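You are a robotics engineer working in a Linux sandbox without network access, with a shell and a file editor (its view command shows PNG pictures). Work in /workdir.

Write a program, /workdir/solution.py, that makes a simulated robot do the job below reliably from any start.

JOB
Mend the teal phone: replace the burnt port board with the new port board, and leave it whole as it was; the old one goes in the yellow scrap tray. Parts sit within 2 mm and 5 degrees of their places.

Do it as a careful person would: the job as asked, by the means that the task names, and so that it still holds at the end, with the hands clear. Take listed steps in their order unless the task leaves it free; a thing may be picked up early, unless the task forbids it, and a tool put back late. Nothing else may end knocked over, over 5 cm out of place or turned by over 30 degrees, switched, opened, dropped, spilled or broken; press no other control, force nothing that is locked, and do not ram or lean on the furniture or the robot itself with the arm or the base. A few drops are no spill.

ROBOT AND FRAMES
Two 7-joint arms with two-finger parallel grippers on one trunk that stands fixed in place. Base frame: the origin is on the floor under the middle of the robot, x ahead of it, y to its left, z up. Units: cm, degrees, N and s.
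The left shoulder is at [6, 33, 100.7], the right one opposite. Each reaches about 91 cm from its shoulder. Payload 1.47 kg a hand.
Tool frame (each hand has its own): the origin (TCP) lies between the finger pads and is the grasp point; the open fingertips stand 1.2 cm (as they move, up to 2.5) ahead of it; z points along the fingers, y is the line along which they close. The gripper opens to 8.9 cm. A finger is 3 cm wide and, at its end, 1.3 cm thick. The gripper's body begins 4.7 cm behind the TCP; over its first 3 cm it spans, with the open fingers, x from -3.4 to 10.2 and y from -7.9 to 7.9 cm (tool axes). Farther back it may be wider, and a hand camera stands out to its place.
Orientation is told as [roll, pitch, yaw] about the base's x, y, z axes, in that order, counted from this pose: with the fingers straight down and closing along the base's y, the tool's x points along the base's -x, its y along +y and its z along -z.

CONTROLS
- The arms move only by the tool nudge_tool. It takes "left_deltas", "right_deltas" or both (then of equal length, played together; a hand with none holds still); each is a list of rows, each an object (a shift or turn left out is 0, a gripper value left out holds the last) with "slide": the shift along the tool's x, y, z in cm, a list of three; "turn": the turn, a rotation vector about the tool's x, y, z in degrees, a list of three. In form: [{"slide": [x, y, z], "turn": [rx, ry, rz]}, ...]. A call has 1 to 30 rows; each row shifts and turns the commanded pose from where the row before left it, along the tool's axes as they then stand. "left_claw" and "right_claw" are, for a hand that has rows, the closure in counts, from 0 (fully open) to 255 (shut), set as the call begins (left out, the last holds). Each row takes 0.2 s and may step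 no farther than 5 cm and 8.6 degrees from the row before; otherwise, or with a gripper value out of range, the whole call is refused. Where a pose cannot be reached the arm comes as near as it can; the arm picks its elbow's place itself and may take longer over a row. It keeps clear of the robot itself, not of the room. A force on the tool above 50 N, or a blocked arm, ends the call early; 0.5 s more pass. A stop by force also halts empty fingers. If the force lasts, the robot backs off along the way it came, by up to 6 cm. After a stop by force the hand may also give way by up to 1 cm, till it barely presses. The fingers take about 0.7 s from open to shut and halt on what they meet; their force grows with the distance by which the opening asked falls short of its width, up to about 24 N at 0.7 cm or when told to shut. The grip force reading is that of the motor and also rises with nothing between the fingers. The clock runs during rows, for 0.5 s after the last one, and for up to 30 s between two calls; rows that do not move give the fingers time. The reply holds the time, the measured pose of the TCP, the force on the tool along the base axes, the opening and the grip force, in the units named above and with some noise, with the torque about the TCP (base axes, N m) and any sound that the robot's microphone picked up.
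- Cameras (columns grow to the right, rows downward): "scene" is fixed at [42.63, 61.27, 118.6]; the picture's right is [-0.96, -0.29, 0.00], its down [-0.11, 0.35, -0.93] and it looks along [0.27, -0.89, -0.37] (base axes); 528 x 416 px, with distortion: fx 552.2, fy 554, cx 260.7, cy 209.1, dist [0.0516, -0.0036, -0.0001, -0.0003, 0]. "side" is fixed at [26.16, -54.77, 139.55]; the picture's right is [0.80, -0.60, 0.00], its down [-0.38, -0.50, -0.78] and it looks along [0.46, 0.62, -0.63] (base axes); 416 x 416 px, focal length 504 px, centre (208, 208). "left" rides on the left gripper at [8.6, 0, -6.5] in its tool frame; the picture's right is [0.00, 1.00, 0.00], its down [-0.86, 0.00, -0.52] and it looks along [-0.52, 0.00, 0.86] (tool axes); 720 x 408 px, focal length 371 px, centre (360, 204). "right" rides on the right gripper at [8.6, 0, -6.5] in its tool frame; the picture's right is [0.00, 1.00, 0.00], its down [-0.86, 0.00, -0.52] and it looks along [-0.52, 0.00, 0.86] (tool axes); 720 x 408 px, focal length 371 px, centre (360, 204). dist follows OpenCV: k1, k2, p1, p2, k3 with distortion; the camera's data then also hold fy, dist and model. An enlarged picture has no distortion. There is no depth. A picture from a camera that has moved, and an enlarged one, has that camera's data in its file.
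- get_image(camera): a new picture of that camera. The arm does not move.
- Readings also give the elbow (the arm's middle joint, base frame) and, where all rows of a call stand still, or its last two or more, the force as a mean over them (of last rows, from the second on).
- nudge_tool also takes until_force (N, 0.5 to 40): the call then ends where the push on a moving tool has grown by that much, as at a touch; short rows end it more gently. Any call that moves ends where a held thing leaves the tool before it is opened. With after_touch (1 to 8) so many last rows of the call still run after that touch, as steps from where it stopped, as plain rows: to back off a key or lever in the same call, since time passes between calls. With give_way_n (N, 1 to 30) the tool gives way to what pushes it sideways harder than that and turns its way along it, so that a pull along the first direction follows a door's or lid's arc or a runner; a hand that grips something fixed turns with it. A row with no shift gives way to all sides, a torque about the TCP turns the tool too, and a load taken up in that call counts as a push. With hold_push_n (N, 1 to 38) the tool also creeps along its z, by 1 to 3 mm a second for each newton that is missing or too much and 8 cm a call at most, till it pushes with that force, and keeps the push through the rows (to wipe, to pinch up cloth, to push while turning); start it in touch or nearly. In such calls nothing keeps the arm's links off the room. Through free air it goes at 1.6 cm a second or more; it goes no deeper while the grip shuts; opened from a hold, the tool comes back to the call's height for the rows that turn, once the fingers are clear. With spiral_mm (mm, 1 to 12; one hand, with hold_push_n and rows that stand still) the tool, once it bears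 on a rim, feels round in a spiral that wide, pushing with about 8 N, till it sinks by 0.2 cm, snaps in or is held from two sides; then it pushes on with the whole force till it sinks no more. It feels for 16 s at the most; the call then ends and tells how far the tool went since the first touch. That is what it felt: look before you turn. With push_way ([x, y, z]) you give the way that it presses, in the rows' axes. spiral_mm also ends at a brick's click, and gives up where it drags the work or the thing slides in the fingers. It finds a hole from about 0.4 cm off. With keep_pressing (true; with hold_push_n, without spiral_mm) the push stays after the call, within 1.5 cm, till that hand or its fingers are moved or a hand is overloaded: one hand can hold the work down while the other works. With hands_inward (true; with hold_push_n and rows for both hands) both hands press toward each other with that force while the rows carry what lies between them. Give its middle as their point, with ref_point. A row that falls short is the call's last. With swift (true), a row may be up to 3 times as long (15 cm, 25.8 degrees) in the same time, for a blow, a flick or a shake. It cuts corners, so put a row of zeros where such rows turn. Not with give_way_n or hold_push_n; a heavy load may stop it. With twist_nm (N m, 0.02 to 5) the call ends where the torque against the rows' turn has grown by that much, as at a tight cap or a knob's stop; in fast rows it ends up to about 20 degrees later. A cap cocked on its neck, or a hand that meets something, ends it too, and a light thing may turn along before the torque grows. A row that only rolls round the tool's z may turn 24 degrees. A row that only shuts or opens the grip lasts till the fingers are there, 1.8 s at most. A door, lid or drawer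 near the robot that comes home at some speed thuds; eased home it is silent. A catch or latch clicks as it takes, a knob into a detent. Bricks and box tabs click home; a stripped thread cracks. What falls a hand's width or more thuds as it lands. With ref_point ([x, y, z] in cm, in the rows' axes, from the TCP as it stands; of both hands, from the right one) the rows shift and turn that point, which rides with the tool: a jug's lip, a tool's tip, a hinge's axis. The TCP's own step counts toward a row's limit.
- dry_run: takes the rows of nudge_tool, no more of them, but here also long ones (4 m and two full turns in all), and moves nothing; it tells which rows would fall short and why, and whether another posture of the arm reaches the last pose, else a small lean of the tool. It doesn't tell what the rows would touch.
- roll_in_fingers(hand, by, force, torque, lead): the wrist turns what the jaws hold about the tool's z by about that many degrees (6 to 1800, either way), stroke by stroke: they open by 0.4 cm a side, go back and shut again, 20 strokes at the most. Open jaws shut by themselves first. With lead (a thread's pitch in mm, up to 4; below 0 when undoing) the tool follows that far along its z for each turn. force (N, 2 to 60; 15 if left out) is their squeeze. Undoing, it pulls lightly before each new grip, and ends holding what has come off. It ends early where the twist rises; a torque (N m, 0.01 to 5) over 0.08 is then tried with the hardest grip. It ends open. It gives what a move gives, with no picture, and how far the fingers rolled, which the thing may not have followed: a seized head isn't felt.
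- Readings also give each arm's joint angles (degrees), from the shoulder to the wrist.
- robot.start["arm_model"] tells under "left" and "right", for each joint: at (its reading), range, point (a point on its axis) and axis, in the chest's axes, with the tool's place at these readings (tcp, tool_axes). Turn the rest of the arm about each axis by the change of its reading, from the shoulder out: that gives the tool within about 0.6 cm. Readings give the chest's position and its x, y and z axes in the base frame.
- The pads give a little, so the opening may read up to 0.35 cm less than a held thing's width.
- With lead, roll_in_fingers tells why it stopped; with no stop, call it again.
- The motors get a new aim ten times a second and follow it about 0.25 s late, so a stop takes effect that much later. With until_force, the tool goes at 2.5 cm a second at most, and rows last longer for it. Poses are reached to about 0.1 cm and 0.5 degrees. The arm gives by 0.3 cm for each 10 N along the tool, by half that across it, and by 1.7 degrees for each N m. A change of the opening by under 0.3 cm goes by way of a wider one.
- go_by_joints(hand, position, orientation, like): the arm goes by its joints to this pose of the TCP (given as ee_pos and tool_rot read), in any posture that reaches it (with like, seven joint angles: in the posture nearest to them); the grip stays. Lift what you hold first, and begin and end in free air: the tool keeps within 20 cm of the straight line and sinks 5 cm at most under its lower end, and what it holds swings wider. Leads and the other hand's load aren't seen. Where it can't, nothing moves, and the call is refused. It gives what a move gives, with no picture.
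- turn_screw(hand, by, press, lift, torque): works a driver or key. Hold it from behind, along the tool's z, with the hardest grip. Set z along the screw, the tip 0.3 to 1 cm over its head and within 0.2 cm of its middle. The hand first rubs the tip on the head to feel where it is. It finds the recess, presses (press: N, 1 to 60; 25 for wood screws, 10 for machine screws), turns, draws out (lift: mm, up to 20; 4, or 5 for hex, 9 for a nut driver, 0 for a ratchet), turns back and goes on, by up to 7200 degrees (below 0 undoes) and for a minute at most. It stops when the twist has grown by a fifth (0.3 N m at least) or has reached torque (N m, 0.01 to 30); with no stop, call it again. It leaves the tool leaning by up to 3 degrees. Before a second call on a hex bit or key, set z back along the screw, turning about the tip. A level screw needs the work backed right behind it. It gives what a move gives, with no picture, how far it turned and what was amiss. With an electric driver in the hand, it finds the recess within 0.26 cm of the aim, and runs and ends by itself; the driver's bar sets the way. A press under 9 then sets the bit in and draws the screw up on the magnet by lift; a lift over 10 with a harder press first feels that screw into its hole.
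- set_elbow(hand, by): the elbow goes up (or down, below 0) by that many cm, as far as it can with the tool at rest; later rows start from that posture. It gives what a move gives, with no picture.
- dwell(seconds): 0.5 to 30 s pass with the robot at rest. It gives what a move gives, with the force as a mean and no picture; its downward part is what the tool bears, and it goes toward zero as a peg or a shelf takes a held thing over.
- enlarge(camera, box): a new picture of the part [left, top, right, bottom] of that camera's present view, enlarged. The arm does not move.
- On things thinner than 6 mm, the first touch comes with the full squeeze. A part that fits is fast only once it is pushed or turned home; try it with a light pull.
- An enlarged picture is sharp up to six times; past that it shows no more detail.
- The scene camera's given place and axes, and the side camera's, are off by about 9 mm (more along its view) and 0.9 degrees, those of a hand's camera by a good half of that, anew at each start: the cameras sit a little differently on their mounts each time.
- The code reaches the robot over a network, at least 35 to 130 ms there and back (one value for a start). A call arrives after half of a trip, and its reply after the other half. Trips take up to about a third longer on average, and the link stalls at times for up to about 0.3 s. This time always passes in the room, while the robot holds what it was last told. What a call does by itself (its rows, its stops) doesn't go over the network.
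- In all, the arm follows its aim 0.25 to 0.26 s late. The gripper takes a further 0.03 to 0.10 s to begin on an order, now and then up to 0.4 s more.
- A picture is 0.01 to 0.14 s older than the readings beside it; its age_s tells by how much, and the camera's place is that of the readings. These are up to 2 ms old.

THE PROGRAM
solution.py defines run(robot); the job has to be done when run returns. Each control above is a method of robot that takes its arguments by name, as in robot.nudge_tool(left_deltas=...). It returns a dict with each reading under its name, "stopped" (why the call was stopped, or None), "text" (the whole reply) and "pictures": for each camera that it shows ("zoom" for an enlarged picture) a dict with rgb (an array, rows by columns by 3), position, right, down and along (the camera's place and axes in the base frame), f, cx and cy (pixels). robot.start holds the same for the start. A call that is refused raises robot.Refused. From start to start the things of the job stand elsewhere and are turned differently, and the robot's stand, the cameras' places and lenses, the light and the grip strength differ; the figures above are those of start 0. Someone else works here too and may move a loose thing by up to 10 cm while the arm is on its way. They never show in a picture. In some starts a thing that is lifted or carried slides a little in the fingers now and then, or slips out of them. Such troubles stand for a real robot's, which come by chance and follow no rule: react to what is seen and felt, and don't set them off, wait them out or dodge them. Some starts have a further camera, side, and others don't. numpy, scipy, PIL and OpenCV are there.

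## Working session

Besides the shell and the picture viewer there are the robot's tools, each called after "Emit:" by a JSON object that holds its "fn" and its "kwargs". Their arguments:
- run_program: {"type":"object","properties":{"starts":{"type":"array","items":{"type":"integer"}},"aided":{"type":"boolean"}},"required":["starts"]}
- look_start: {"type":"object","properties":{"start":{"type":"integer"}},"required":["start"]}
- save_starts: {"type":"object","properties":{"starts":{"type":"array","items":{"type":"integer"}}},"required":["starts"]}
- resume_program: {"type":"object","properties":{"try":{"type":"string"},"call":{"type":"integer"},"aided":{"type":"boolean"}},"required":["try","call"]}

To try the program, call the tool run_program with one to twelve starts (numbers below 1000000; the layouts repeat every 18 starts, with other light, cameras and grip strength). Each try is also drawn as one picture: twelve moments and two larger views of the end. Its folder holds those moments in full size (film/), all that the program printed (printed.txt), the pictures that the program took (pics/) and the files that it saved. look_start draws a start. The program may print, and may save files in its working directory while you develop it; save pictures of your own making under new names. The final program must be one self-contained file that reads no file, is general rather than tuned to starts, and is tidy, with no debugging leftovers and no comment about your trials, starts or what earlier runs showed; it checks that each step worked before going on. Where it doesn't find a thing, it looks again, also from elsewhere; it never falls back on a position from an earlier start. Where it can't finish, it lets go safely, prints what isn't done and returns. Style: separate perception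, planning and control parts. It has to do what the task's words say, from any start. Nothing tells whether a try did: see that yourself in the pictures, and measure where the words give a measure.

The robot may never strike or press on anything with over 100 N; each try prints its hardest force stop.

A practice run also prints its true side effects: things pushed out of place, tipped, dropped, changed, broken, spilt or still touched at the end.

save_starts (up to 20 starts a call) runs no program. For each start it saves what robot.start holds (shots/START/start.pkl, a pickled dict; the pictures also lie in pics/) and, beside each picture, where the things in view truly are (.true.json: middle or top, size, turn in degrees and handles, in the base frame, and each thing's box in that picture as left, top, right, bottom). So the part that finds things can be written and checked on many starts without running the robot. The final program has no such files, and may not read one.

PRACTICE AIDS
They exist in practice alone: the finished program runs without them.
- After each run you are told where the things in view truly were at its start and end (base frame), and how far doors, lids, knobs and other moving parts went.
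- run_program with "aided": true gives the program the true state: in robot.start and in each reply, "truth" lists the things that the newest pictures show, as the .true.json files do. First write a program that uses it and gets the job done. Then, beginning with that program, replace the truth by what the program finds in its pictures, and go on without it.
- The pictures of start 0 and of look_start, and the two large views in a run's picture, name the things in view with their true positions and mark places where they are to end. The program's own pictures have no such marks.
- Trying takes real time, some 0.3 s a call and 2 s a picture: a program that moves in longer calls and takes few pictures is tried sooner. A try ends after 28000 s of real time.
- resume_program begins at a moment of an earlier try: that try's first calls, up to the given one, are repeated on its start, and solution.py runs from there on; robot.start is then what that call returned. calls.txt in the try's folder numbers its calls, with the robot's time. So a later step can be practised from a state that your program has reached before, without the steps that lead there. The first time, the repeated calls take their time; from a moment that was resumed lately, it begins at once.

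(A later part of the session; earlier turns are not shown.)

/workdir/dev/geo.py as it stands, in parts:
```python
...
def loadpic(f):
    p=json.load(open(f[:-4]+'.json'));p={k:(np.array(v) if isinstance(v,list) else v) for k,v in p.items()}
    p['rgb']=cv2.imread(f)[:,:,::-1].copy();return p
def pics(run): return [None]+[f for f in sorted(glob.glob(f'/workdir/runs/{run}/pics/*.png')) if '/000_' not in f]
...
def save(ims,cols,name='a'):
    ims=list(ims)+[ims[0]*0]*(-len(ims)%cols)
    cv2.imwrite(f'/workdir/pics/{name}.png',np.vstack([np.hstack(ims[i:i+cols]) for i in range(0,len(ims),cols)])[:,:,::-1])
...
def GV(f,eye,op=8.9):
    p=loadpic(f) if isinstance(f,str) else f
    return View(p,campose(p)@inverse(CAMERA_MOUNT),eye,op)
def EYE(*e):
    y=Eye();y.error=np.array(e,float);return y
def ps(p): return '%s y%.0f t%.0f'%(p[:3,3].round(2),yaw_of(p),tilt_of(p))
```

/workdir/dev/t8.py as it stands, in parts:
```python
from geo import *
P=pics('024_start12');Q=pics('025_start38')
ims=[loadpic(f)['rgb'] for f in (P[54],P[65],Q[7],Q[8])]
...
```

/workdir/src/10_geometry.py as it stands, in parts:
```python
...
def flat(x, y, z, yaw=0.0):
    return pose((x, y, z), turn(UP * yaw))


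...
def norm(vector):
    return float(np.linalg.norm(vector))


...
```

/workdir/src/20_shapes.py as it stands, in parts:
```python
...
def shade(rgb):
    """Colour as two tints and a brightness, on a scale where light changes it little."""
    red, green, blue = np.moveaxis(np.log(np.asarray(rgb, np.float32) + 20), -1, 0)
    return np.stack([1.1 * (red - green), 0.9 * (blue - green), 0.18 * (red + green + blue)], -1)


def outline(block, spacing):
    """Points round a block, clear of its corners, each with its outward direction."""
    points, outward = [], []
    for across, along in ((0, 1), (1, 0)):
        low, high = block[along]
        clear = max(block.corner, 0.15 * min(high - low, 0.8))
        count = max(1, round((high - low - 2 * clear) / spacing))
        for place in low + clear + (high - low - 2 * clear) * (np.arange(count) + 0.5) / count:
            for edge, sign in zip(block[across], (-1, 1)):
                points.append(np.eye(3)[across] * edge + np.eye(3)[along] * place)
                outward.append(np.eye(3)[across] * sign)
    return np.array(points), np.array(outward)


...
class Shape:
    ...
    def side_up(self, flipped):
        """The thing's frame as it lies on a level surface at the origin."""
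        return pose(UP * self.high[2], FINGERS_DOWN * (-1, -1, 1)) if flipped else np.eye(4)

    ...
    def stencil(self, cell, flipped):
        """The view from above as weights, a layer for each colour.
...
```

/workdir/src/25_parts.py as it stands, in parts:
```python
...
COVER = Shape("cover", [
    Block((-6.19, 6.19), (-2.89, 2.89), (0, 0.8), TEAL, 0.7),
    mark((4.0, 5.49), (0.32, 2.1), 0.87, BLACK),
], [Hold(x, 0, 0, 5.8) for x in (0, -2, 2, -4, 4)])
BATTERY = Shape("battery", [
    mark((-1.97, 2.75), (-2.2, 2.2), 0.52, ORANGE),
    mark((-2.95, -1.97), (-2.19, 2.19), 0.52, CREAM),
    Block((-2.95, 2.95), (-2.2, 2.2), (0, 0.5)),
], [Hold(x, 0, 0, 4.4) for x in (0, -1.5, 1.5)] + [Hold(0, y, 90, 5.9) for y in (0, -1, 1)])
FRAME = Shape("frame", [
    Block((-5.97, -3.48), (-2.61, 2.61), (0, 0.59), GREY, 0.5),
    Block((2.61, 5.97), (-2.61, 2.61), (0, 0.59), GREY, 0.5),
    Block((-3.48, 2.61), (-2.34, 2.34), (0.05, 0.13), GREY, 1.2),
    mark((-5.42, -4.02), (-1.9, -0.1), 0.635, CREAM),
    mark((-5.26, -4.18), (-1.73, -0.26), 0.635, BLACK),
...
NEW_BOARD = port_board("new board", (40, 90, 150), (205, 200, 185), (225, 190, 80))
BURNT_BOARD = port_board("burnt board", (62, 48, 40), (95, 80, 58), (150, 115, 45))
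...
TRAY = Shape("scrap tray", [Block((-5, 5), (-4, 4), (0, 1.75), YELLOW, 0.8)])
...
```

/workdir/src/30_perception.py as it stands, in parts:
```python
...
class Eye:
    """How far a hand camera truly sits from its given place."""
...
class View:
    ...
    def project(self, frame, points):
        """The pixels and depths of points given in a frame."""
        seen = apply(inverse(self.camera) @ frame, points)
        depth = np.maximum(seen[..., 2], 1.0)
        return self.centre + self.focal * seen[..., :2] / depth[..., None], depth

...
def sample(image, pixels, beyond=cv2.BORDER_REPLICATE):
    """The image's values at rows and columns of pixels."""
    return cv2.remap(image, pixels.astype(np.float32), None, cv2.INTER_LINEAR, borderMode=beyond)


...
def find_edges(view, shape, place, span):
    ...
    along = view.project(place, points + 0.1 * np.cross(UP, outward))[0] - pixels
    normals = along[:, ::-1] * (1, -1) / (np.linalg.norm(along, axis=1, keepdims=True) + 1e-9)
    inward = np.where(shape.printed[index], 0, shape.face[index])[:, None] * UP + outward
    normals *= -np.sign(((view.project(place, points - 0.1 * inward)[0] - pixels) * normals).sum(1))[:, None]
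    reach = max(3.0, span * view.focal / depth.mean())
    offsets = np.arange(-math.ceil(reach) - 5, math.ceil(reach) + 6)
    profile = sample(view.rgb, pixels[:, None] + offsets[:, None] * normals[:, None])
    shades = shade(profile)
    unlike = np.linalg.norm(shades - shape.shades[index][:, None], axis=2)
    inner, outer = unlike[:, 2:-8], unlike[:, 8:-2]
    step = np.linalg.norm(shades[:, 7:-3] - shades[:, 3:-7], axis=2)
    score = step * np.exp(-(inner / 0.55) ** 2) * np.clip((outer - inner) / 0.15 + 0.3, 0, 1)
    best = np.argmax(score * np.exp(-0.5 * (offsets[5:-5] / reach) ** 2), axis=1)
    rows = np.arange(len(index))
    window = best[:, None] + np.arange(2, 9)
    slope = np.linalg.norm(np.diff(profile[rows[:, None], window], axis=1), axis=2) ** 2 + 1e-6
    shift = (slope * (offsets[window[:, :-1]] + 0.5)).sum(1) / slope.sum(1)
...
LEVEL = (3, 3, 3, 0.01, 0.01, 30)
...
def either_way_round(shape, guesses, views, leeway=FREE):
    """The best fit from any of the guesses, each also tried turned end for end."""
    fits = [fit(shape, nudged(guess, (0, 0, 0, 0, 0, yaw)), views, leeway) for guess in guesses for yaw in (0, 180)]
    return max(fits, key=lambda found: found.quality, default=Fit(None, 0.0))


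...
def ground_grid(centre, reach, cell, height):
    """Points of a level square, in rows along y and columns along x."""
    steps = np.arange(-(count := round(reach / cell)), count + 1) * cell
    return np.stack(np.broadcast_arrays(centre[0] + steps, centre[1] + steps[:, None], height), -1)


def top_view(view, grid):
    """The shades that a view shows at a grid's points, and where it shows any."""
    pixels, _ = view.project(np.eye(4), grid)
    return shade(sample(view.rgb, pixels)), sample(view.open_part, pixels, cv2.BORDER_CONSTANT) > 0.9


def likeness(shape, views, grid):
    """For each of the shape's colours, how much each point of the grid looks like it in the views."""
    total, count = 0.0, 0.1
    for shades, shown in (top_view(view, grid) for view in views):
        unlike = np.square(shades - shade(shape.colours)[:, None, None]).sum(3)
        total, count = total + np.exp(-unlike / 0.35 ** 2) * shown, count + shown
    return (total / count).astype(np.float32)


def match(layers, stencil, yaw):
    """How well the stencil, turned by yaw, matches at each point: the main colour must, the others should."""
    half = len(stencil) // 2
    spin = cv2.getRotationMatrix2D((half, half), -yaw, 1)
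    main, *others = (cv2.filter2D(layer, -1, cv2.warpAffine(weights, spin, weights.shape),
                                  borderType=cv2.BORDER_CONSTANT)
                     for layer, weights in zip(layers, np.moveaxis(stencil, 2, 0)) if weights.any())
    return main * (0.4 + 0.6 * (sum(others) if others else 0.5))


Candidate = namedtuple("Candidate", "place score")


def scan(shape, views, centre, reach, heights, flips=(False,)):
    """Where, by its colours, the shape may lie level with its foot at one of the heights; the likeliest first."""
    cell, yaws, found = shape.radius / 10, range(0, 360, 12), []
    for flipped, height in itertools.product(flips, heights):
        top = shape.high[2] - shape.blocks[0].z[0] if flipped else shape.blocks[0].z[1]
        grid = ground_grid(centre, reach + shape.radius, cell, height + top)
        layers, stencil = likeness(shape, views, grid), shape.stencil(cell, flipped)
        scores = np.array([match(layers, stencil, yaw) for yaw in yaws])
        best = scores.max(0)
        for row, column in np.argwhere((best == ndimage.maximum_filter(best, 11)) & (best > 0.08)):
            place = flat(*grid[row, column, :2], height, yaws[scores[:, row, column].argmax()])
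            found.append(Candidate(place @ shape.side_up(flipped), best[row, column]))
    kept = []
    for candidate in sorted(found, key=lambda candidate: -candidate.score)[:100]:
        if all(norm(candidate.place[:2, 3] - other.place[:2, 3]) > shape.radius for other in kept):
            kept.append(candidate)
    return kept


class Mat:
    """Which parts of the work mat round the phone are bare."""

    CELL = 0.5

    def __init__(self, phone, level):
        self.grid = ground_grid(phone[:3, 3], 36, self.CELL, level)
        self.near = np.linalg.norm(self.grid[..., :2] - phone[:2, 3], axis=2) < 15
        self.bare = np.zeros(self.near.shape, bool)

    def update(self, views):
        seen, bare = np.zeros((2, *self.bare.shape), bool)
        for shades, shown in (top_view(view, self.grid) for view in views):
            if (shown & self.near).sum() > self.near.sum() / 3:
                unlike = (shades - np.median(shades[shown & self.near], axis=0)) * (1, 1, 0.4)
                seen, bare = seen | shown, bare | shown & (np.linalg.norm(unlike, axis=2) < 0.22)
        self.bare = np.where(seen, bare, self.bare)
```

View /workdir/pics/a.png

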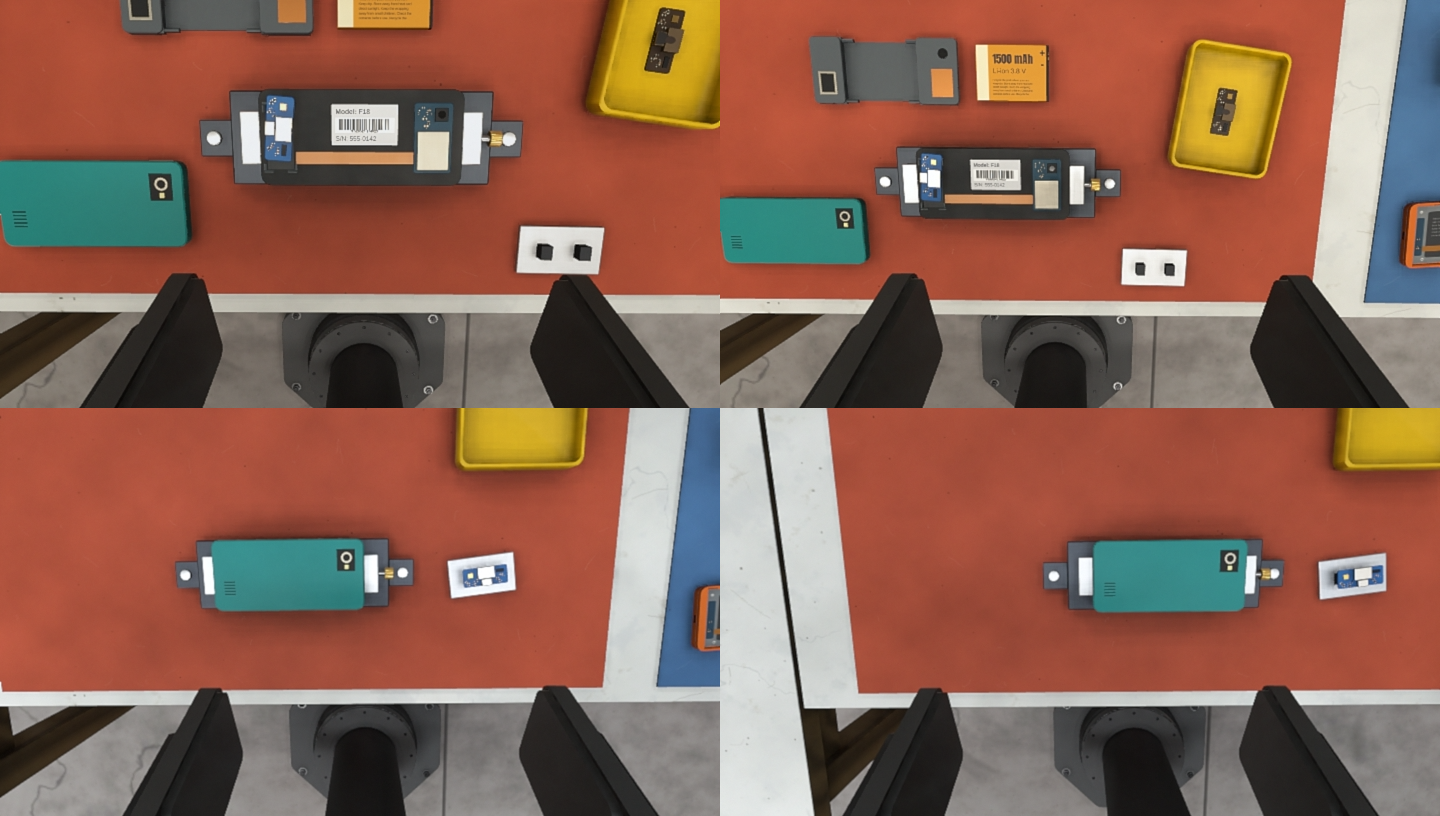

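```bash
cd /workdir/dev; cat > t9.py <<'E'
from geo import *
for n in range(18):
  for side in ('left','right'):
    f=f'/workdir/shots/{n}/pics/000_{side}.png';v=GV(f,Eye());T={t['name']:t for t in json.load(open(f[:-4]+'.true.json'))['things']}
    out=[]
    for name,key in (('teal back cover','cov'),('yellow scrap tray','tray'),('new port board','brd')):
        if name not in T: continue
        l,t,r,b=T[name]['box'];px=v.rgb[max(t,0):b+1,max(l,0):r+1].reshape(-1,3)
        if len(px)<30: continue
        s=shade(px)
        m={'cov':s[:,0]<-.4,'tray':s[:,1]<-.7,'brd':(s[:,1]>.2)&(s[:,0]<-.2)}[key]
        if m.sum()>8: out.append('%s %s n%d'%(key,np.median(px[m],0).round().astype(int),m.sum()))
    print(n,side[0],*out)
E
python t9.py
```

```text
0 l cov [ 47 158 153] n4785 tray [211 170  29] n3834 brd [ 60  97 144] n131
0 r cov [ 48 151 146] n3835 tray [216 169  29] n1855 brd [ 64  98 143] n121
1 l cov [ 41 131 124] n4918 tray [173 139  23] n4969 brd [ 45  82 119] n285
1 r cov [ 53 162 155] n6596 tray [220 174  30] n5833 brd [ 73 113 161] n276
2 l cov [ 31 100  96] n4921 tray [144 111  17] n4079 brd [38 64 92] n212
2 r cov [ 52 136 117] n6149 tray [227 152  22] n4882 brd [ 61  88 118] n78
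3 l cov [ 46 137 128] n3612 tray [172 132  23] n1640 brd [ 54  86 119] n186
3 r cov [ 54 163 153] n2530 tray [217 174  35] n3287 brd [ 68 106 145] n121
4 l cov [ 40 123 123] n3059 brd [ 53  78 114] n124
4 r cov [ 51 163 162] n4654 brd [ 67 108 157] n204Traceback (most recent call last):
  File "/workdir/dev/t9.py", line 8, in <module>
    l,t,r,b=T[name]['box'];px=v.rgb[max(t,0):b+1,max(l,0):r+1].reshape(-1,3)
            ~~~~~~~^^^^^^^
KeyError: 'box'
```

```bash
cd /workdir/dev; sed -i "s/if name not in T: continue/if 'box' not in T.get(name,{}): continue/" t9.py; python t9.py | tail -27; cat > t10.py <<'E'
from geo import *
ims=[cv2.resize(loadpic(f'/workdir/shots/{n}/pics/000_right.png')['rgb'],(360,204),interpolation=cv2.INTER_AREA) for n in range(18)]
save(ims,4)
E
python t10.py
```

```text
4 r cov [ 51 163 162] n4654 brd [ 67 108 157] n204
5 l cov [ 38 124 117] n4872 tray [167 128  19] n4892
5 r cov [ 45 154 146] n2768 tray [214 167  22] n3509 brd [ 67 104 152] n149
6 l cov [ 40 141 138] n2056 tray [180 143  22] n3623 brd [ 51  86 129] n137
6 r cov [ 38 133 129] n4635 tray [185 144  23] n4578 brd [ 60  93 137] n254
7 l cov [ 39 134 126] n5657 tray [177 139  22] n5429
7 r cov [ 43 146 135] n5468 tray [206 163  25] n5026 brd [ 54  92 132] n169
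8 l cov [ 46 145 142] n5676 tray [188 145  27] n4588 brd [ 61  95 141] n232
8 r cov [ 47 149 145] n4812 tray [202 157  32] n3763 brd [ 59  98 143] n251
9 l cov [ 49 145 137] n3846 tray [187 140  22] n2618
9 r cov [ 47 146 140] n4169 tray [201 153  28] n3499 brd [ 62  92 135] n98
10 l cov [ 39 133 124] n3485 tray [189 146  22] n3528
10 r cov [ 53 148 128] n3308 tray [223 152  21] n2226 brd [ 59  91 120] n46
11 l cov [ 48 142 134] n3750 brd [ 63  87 125] n84
11 r cov [ 55 166 169] n4856 brd [ 73 112 170] n157
12 l cov [ 47 145 132] n4824 tray [207 157  18] n5009 brd [ 60  91 126] n195
12 r cov [ 44 147 138] n5016 tray [214 168  29] n4729 brd [ 64  99 138] n205
13 l cov [ 52 165 162] n3436 brd [ 69 107 155] n128
13 r cov [ 48 156 151] n3224 brd [ 67 104 152] n105
14 l cov [ 41 132 125] n5489 tray [173 132  21] n2218 brd [ 50  88 126] n72
14 r cov [ 39 127 121] n6044 tray [162 119  19] n1631 brd [ 55  85 123] n201
15 l cov [ 40 126 119] n3964 tray [157 117  18] n2256 brd [ 44  77 112] n200
15 r cov [19 54 51] n379 tray [169 140  27] n8969 brd [ 58  99 144] n565
16 l cov [ 58 175 160] n3282 tray [185 137  20] n314 brd [ 81 114 155] n89
16 r cov [ 49 155 139] n5989 tray [220 169  26] n4614 brd [ 61 102 141] n185
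17 l cov [ 51 166 160] n3416 brd [ 70 110 159] n153
17 r cov [ 55 176 166] n2822 brd [ 75 121 169] n105
```

View /workdir/pics/a.png

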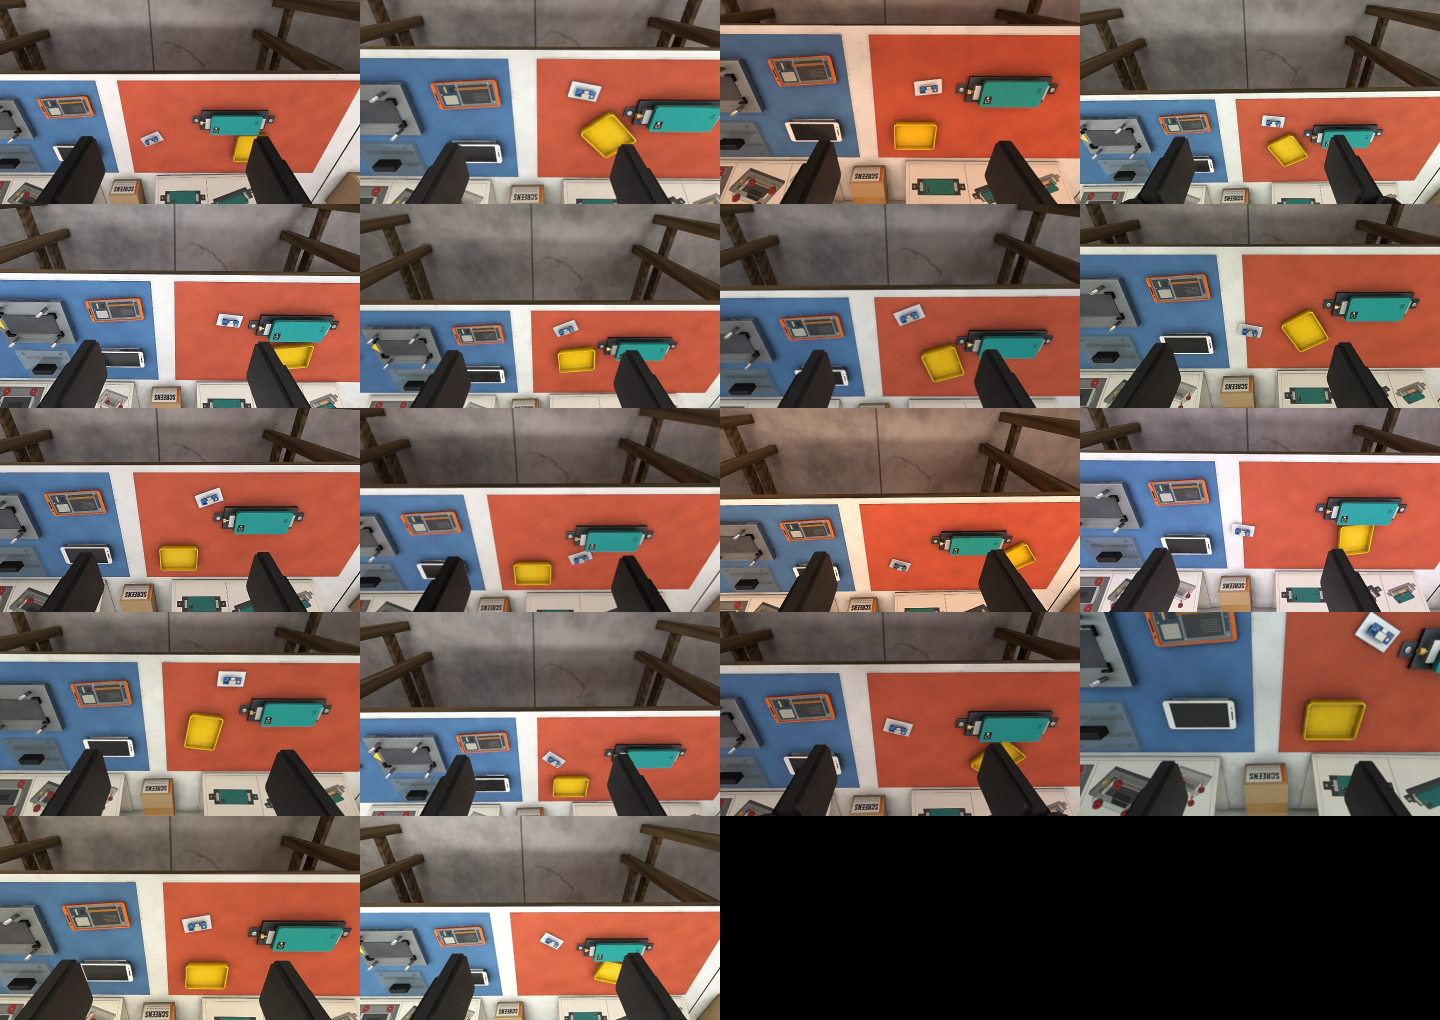

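```bash
cd /workdir/dev; cat > t11.py <<'E'
from geo import *
Q=pics('025_start38');eL=EYE(-0.467,0.024,-0.404,-0.03,-0.69,0.47)
ims=[]
for S,c,h in ((NEW_BOARD,(52.7,-10.6),75.5),(COVER,(53,6),77.2)):
  for f in (Q[7],Q[8]):
    v=GV(f,eL);cell=S.radius/10;g=ground_grid(c,S.radius*1.4,cell,h)
    px,_=v.project(np.eye(4),g);rgb=sample(v.rgb,px);L=likeness(S,[v],g);st=S.stencil(cell,False)
    row=[rgb]+[np.repeat(l[...,None]*255,3,2) for l in L[:2]]+[np.repeat(128+st[...,k:k+1]/abs(st[...,k]).max()*127,3,2) for k in (0,1)]
    ims+=[cv2.resize(x.astype('u1'),(240,240),interpolation=cv2.INTER_NEAREST) for x in row]
    sc=np.array([match(L,st,y) for y in range(0,360,12)]);print(S.name,sc.max(),st.sum((0,1)),L.max((1,2)))
save(ims,5)
E
python t11.py
```

```text
new board 0.07018221 [-0.     0.601  0.146  0.253] [0.502 0.886 0.057 0.311]
new board 0.15634492 [-0.     0.601  0.146  0.253] [0.77  0.888 0.209 0.629]
cover 0.22288586 [-0.  1.] [0.769 0.775]
cover 0.23773108 [-0.  1.] [0.753 0.711]
```

View /workdir/pics/a.png

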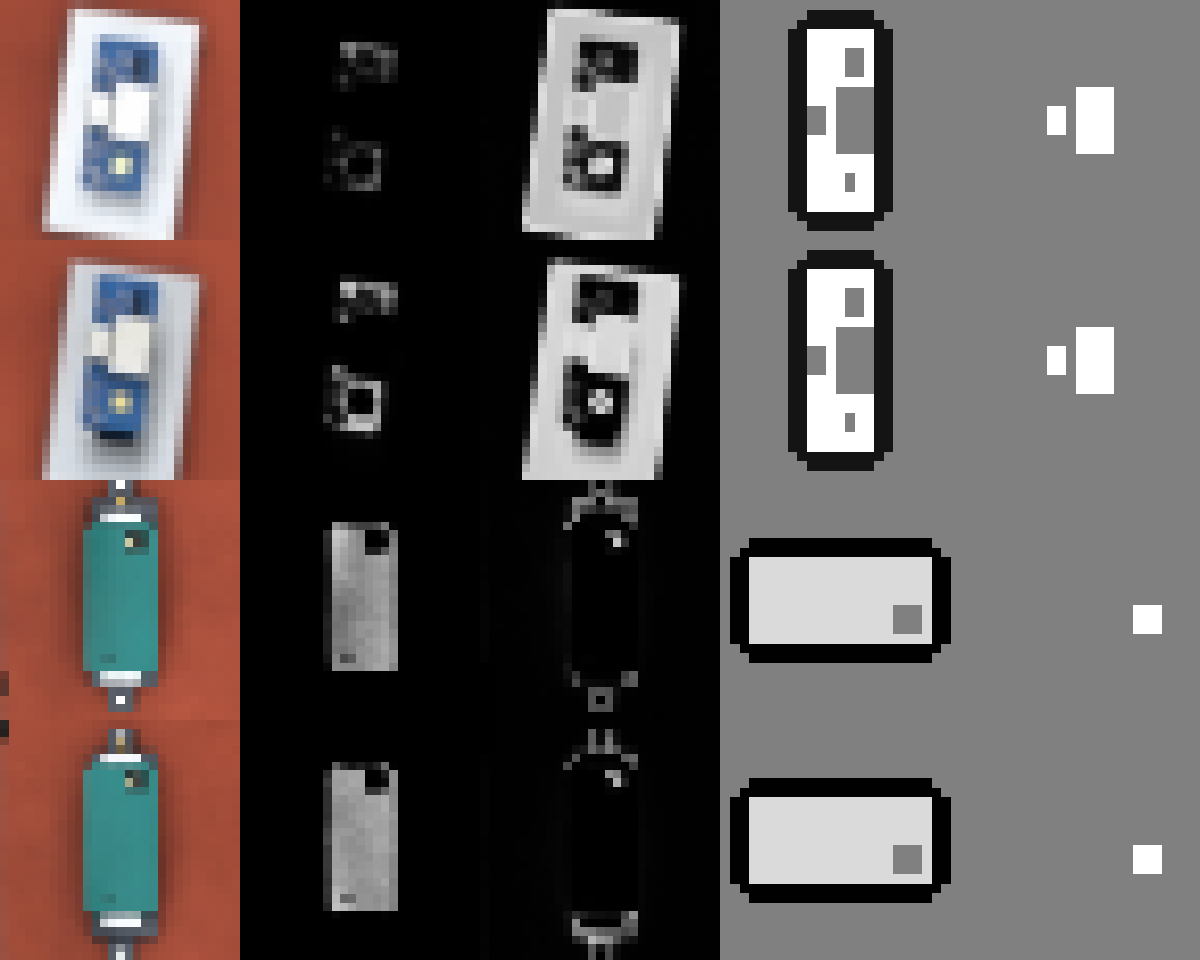

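```bash
cd /workdir; python - <<'E'
import re
p='src/20_shapes.py';s=open(p).read()
s=s.replace('''def outline(block, spacing):''','''def unlikeness(shades, model):
    """How far shades are from a model's shade; gloss may wash out nearly half of its tint."""
    tint = model[..., :2]
    share = np.clip((shades[..., :2] * tint).sum(-1) / (np.square(tint).sum(-1) + 1e-6), 0.6, 1.1)
    return np.hypot(np.linalg.norm(shades[..., :2] - share[..., None] * tint, axis=-1), shades[..., 2] - model[..., 2])


def outline(block, spacing):''')
open(p,'w').write(s)
p='src/30_perception.py';s=open(p).read()
s=s.replace("unlike = np.linalg.norm(shades - shape.shades[index][:, None], axis=2)","unlike = unlikeness(shades, shape.shades[index][:, None])")
a=s.index('def likeness(');b=s.index('class Mat:')
s=s[:a]+'''def match(layers, stencil, yaw):
    """How well the stencil, turned by yaw, matches at each point: the main colour must, the others should."""
    half = len(stencil) // 2
    spin = cv2.getRotationMatrix2D((half, half), -yaw, 1)
    main, *others = (cv2.filter2D(layer, -1, cv2.warpAffine(weights, spin, weights.shape),
                                  borderType=cv2.BORDER_CONSTANT)
                     for layer, weights in zip(layers, np.moveaxis(stencil, 2, 0)) if weights.any())
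    return main * (0.4 + 0.6 * (sum(others) if others else 0.5))


Candidate = namedtuple("Candidate", "place score")


def scan(shape, views, centre, reach, heights, flips=(False,)):
    """Where, by its colours, the shape may lie level with its foot at one of the heights; the likeliest first."""
    cell, yaws, found = shape.radius / 10, range(0, 360, 12), []
    for view, flipped, height in itertools.product(views, flips, heights):
        top = shape.high[2] - shape.blocks[0].z[0] if flipped else shape.blocks[0].z[1]
        grid, stencil = ground_grid(centre, reach + shape.radius, cell, height + top), shape.stencil(cell, flipped)
        shades, shown = top_view(view, grid)
        layers = np.float32(np.exp(-(unlikeness(shades, shade(shape.colours)[:, None, None]) / 0.3) ** 2) * shown)
        scores = np.array([match(layers, stencil, yaw) for yaw in yaws])
        best = scores.max(0)
        for row, column in np.argwhere((best == ndimage.maximum_filter(best, 11)) & (best > 0.1)):
            place = flat(*grid[row, column, :2], height, yaws[scores[:, row, column].argmax()])
            found.append(Candidate(place @ shape.side_up(flipped), best[row, column]))
    kept = []
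    for candidate in sorted(found, key=lambda candidate: -candidate.score)[:100]:
        if all(norm(candidate.place[:2, 3] - other.place[:2, 3]) > shape.radius for other in kept):
            kept.append(candidate)
    return kept


'''+s[b:]
open(p,'w').write(s)
E
cd dev; cat > t7.py <<'E'
from geo import *
P=pics('024_start12');Q=pics('025_start38');eR=EYE(-0.499,0.463,0.758,-0.107,0.047,-0.189);eL=EYE(-0.48,0.03,-0.4,-0.114,-0.637,0.444)
for fs,e in (((P[54],P[55]),eR),((P[65],P[66]),eR),((Q[7],Q[8]),eL)):
    vs=[GV(f,e) for f in fs]
    for S in (NEW_BOARD,BURNT_BOARD,COVER,FRAME,BATTERY,TRAY):
        t=time.time();c=scan(S,vs,(58,0),25,[75.2],(False,True)[:1+(S.radius<3)])
        print(S.name,' | '.join('%.2f %s'%(k.score,ps(k.place)) for k in c[:3]),'%.1fs'%(time.time()-t))
E
python t7.py
cat > t12.py <<'E'
from geo import *
for n in range(18):
    vs=[GV(f'/workdir/shots/{n}/pics/000_{s}.png',Eye()) for s in ('left','right')];T={}
    for s in ('left','right'): T.update({t['name']:t for t in json.load(open(f'/workdir/shots/{n}/pics/000_{s}.true.json'))['things']})
    out=[]
    for S,name,hs in ((COVER,'teal back cover',np.arange(64,88,3)),(TRAY,'yellow scrap tray',[74.2]),(NEW_BOARD,'new port board',[75.4])):
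        c=scan(S,vs,(62,0),33,hs)
        if name not in T: out.append('-');continue
        d=[norm(k.place[:2,3]-T[name]['centre'][:2]) for k in c]
        out.append(S.name[:3]+' '+' '.join('%.2f%s'%(k.score,'*' if e<3 else '') for k,e in zip(c[:4],d))+(' z%.0f'%c[0].place[2,3] if S is COVER else ''))
    print(n,' | '.join(out))
E
time python t12.py
```

```text
new board 0.18 [58.62  6.22 75.2 ] y-96 t0 | 0.13 [58.41 -3.94 75.2 ] y180 t0 | 0.13 [60.07  4.56 75.2 ] y0 t0 8.2s
burnt board 0.49 [ 64.01 -17.83  75.2 ] y-96 t0 | 0.45 [55.72 -1.04 75.2 ] y0 t0 | 0.44 [55.72  2.49 75.2 ] y0 t0 8.1s
cover 0.42 [53.21 18.48 75.2 ] y-84 t0 0.6s
frame 0.28 [41.04 16.31 75.2 ] y84 t0 | 0.25 [43.    3.91 75.2 ] y-132 t0 | 0.23 [43.65 -4.57 75.2 ] y-120 t0 0.9s
battery 0.23 [65.01 -0.37 75.2 ] y-96 t0 0.9s
scrap tray 0.31 [ 60.59 -16.16  75.2 ] y0 t0 0.3s
new board 0.29 [58.41  6.01 75.2 ] y-96 t0 8.2s
burnt board 0.47 [55.51  0.   75.2 ] y0 t0 | 0.46 [ 64.01 -17.62  75.2 ] y-96 t0 | 0.45 [55.51  3.32 75.2 ] y0 t0 8.1s
cover 0.41 [53.89 18.48 75.2 ] y-96 t0 0.6s
frame 0.56 [67.13  9.78 75.2 ] y-96 t0 | 0.33 [39.09 13.7  75.2 ] y84 t0 | 0.26 [39.74 -3.26 75.2 ] y-84 t0 0.9s
battery 0.70 [66.85 -0.37 75.2 ] y-96 t0 0.9s
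scrap tray 0.48 [ 63.82 -17.45  75.2 ] y-12 t0 0.3s
new board 0.33 [ 52.61 -10.99  75.2 ] y0 t0 | 0.32 [ 63.8  -26.74  75.63] y84 t180 | 0.30 [ 44.53 -26.74  75.63] y96 t180 8.1s
burnt board 0.26 [40.59 23.01 75.63] y0 t180 | 0.26 [39.14 26.53 75.63] y-96 t180 | 0.21 [40.17 -6.01 75.2 ] y180 t0 7.9s
cover 0.41 [53.21  5.47 75.2 ] y-84 t0 0.5s
frame 0.33 [35.82  1.3  75.2 ] y-168 t0 | 0.23 [36.48 14.35 75.2 ] y36 t0 | 0.22 [39.09 -8.48 75.2 ] y-96 t0 0.9s
battery 0.11 [ 63.9  -15.12  75.2 ] y180 t0 0.9s
scrap tray 0.33 [ 63.17 -12.93  75.2 ] y60 t0 0.3s
0 cov 0.41 0.41 0.36 0.34 z82 | scr 0.51* | new 0.30* 0.16*
1 cov 0.45 0.45* 0.36 0.34 z82 | scr 0.50* | new 0.37* 0.22* 0.20 0.20
2 cov 0.39* 0.29 0.25 0.25 z76 | scr 0.44* | new 0.25* 0.18 0.16 0.15
3 cov 0.49 0.42 0.38 0.36 z79 | scr 0.46* | new 0.34* 0.19 0.19* 0.18
4 cov 0.42 0.39* 0.35 0.33 z82 | - | new 0.34* 0.22* 0.19 0.18
5 cov 0.32 0.27 0.27 0.22 z64 | scr 0.46* | new 0.33* 0.17 0.16* 0.16
6 cov 0.45 0.40 0.32 0.27 z64 | scr 0.48* | new 0.35* 0.17 0.17 0.16*
7 cov 0.51 0.42 0.40 0.37 z82 | scr 0.49* | new 0.36* 0.22* 0.16*
8 cov 0.45 0.36 0.33 0.33 z79 | scr 0.49* | new 0.40* 0.15 0.15* 0.14
9 cov 0.47* 0.39 0.36 0.34 z76 | scr 0.47* | new 0.27* 0.19 0.19* 0.14
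10 cov 0.49 0.40 0.35 0.33 z82 | scr 0.45* | new 0.23* 0.20 0.19* 0.19
11 cov 0.47 0.47 0.43 0.39 z67 | - | new 0.27* 0.17 0.17 0.15
12 cov 0.43 0.35 0.33 0.33 z79 | scr 0.48* | new 0.40* 0.22* 0.19 0.17
13 cov 0.43 0.39 0.36* 0.33 z82 | - | new 0.26* 0.23* 0.17 0.17
14 cov 0.46 0.35 0.34 0.30 z79 | scr 0.24 | new 0.31* 0.19* 0.12* 0.12
15 cov 0.47 0.44* 0.31 0.30 z82 | scr 0.44* | new 0.36* 0.19* 0.19 0.18
16 cov 0.43 0.38 0.38* 0.35 z82 | scr 0.43* | new 0.36* 0.16 0.14 0.13
17 cov 0.43* 0.41 0.33 0.31 z76 | - | new 0.29* 0.21* 0.19 0.16
real	3m54.494s
user	3m52.788s
sys	0m1.908s
```

```bash
cd /workdir; python - <<'E'
p='src/30_perception.py';s=open(p).read()
s=s.replace('Candidate = namedtuple("Candidate", "place score")','Candidate = namedtuple("Candidate", "place score view")')
s=s.replace("best[row, column]))","best[row, column], view))")
open(p,'w').write(s)
E
cd dev; cat > t12.py <<'E'
from geo import *
for n in range(int(sys.argv[1]),18,2):
    vs=[GV(f'/workdir/shots/{n}/pics/000_{s}.png',Eye()) for s in ('left','right')];T={}
    for s in ('left','right'): T.update({t['name']:t for t in json.load(open(f'/workdir/shots/{n}/pics/000_{s}.true.json'))['things']})
    out=[]
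    for S,name,hs in ((COVER,'teal back cover',np.arange(64,88,4)),(TRAY,'yellow scrap tray',[74.2]),(NEW_BOARD,'new port board',[75.4])):
        if name not in T: out.append('-');continue
        c=scan(S,vs,(62,0),33,hs)
        fs=sorted([(either_way_round(S,[k.place],[k.view],LEVEL),k) for k in c[:8]],key=lambda f:-f[0].quality)
        out.append(S.name[:3]+' '+' '.join('%.2f/%.2f%s'%(f.quality,k.score,'*' if norm(f.place[:2,3]-T[name]['centre'][:2])<2.5 else '') for f,k in fs[:3])+(' z%.0f'%fs[0][0].place[2,3]))
    print(n,' | '.join(out))
E
export OMP_NUM_THREADS=1; (python t12.py 0 > /tmp/a0 & python t12.py 1 > /tmp/a1; wait); sort -n /tmp/a0 /tmp/a1
```

```text
0 cov 0.47/0.36 0.47/0.31 0.37/0.37 z82 | scr 0.65/0.51* z74 | new 0.34/0.30 0.17/0.16 z78
1 cov 0.58/0.42* 0.47/0.44 0.36/0.27 z75 | scr 0.57/0.50* z73 | new 0.35/0.20 0.35/0.37* 0.21/0.18 z76
2 cov 0.60/0.23* 0.59/0.39* 0.41/0.22 z75 | scr 0.58/0.44* z74 | new 0.35/0.18 0.25/0.25* 0.14/0.13 z76
3 cov 0.72/0.41* 0.30/0.36 0.25/0.38 z76 | scr 0.75/0.46 z71 | new 0.32/0.19 0.29/0.34* 0.24/0.16 z76
4 cov 0.56/0.32 0.47/0.42 0.37/0.39* z76 | - | new 0.31/0.19 0.29/0.34* 0.19/0.22 z76
5 cov 0.41/0.18 0.38/0.27 0.27/0.22* z85 | scr 0.42/0.46* z74 | new 0.24/0.16 0.23/0.33* 0.16/0.13 z76
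6 cov 0.37/0.45 0.25/0.20 0.22/0.40 z60 | scr 0.59/0.48* z74 | new 0.37/0.35* 0.22/0.16 0.18/0.17 z76
7 cov 0.44/0.41 0.42/0.31 0.30/0.45 z81 | scr 0.57/0.49* z74 | new 0.30/0.36* 0.12/0.22 0.07/0.16 z76
8 cov 0.52/0.34* 0.51/0.34 0.44/0.34 z76 | scr 0.50/0.49* z73 | new 0.39/0.40* 0.18/0.15 0.14/0.11 z77
9 cov 0.55/0.30 0.19/0.47* 0.12/0.29 z82 | scr 0.39/0.47* z74 | new 0.42/0.19 0.29/0.14 0.20/0.27* z76
10 cov 0.58/0.31* 0.40/0.24 0.21/0.46 z74 | scr 0.58/0.45* z72 | new 0.35/0.20 0.25/0.23* 0.14/0.19 z76
11 cov 0.55/0.45 0.47/0.43 0.44/0.32 z83 | - | new 0.34/0.17 0.27/0.27* 0.19/0.14* z76
12 cov 0.54/0.44 0.40/0.33 0.39/0.34 z81 | scr 0.61/0.48* z74 | new 0.42/0.40* 0.32/0.19 0.18/0.14 z76
13 cov 0.47/0.40 0.33/0.15 0.29/0.39 z83 | - | new 0.35/0.14 0.26/0.26 0.20/0.23 z76
14 cov 0.61/0.29 0.55/0.23 0.49/0.18 z69 | scr 0.20/0.24* z73 | new 0.39/0.31* 0.20/0.19 0.19/0.12 z75
15 cov 0.41/0.18 0.39/0.40 0.34/0.14 z72 | scr 0.51/0.44* z77 | new 0.35/0.36* 0.35/0.19 0.25/0.17 z75
16 cov 0.58/0.11 0.53/0.40 0.27/0.25 z73 | scr 0.62/0.43* z74 | new 0.39/0.36* 0.35/0.13 0.17/0.13 z78
17 cov 0.52/0.13 0.41/0.33 0.40/0.48 z72 | - | new 0.22/0.21 0.17/0.29* 0.16/0.15 z77
```

```bash
cd /workdir/dev; cat > t13.py <<'E'
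from geo import *
ims=[]
for n in (12,5):
    vs=[GV(f'/workdir/shots/{n}/pics/000_{s}.png',Eye()) for s in ('left','right')]
    c=scan(COVER,vs,(62,0),33,np.arange(64,88,4))
    for v in vs:
        im=np.ascontiguousarray(v.rgb.astype('u1'))
        for i,k in enumerate(c[:8]):
            if k.view is v:
                p=v.project(k.place,COVER.corners[[1,3,7,5]])[0].astype(np.int32);cv2.polylines(im,[p],True,(255,255,0),1);cv2.putText(im,'%d z%.0f %.2f'%(i,k.place[2,3],k.score),tuple(p[0]),0,.45,(255,0,255))
        ims.append(im)
save(ims,2)
E
python t13.py
```

```text
(no output)
```

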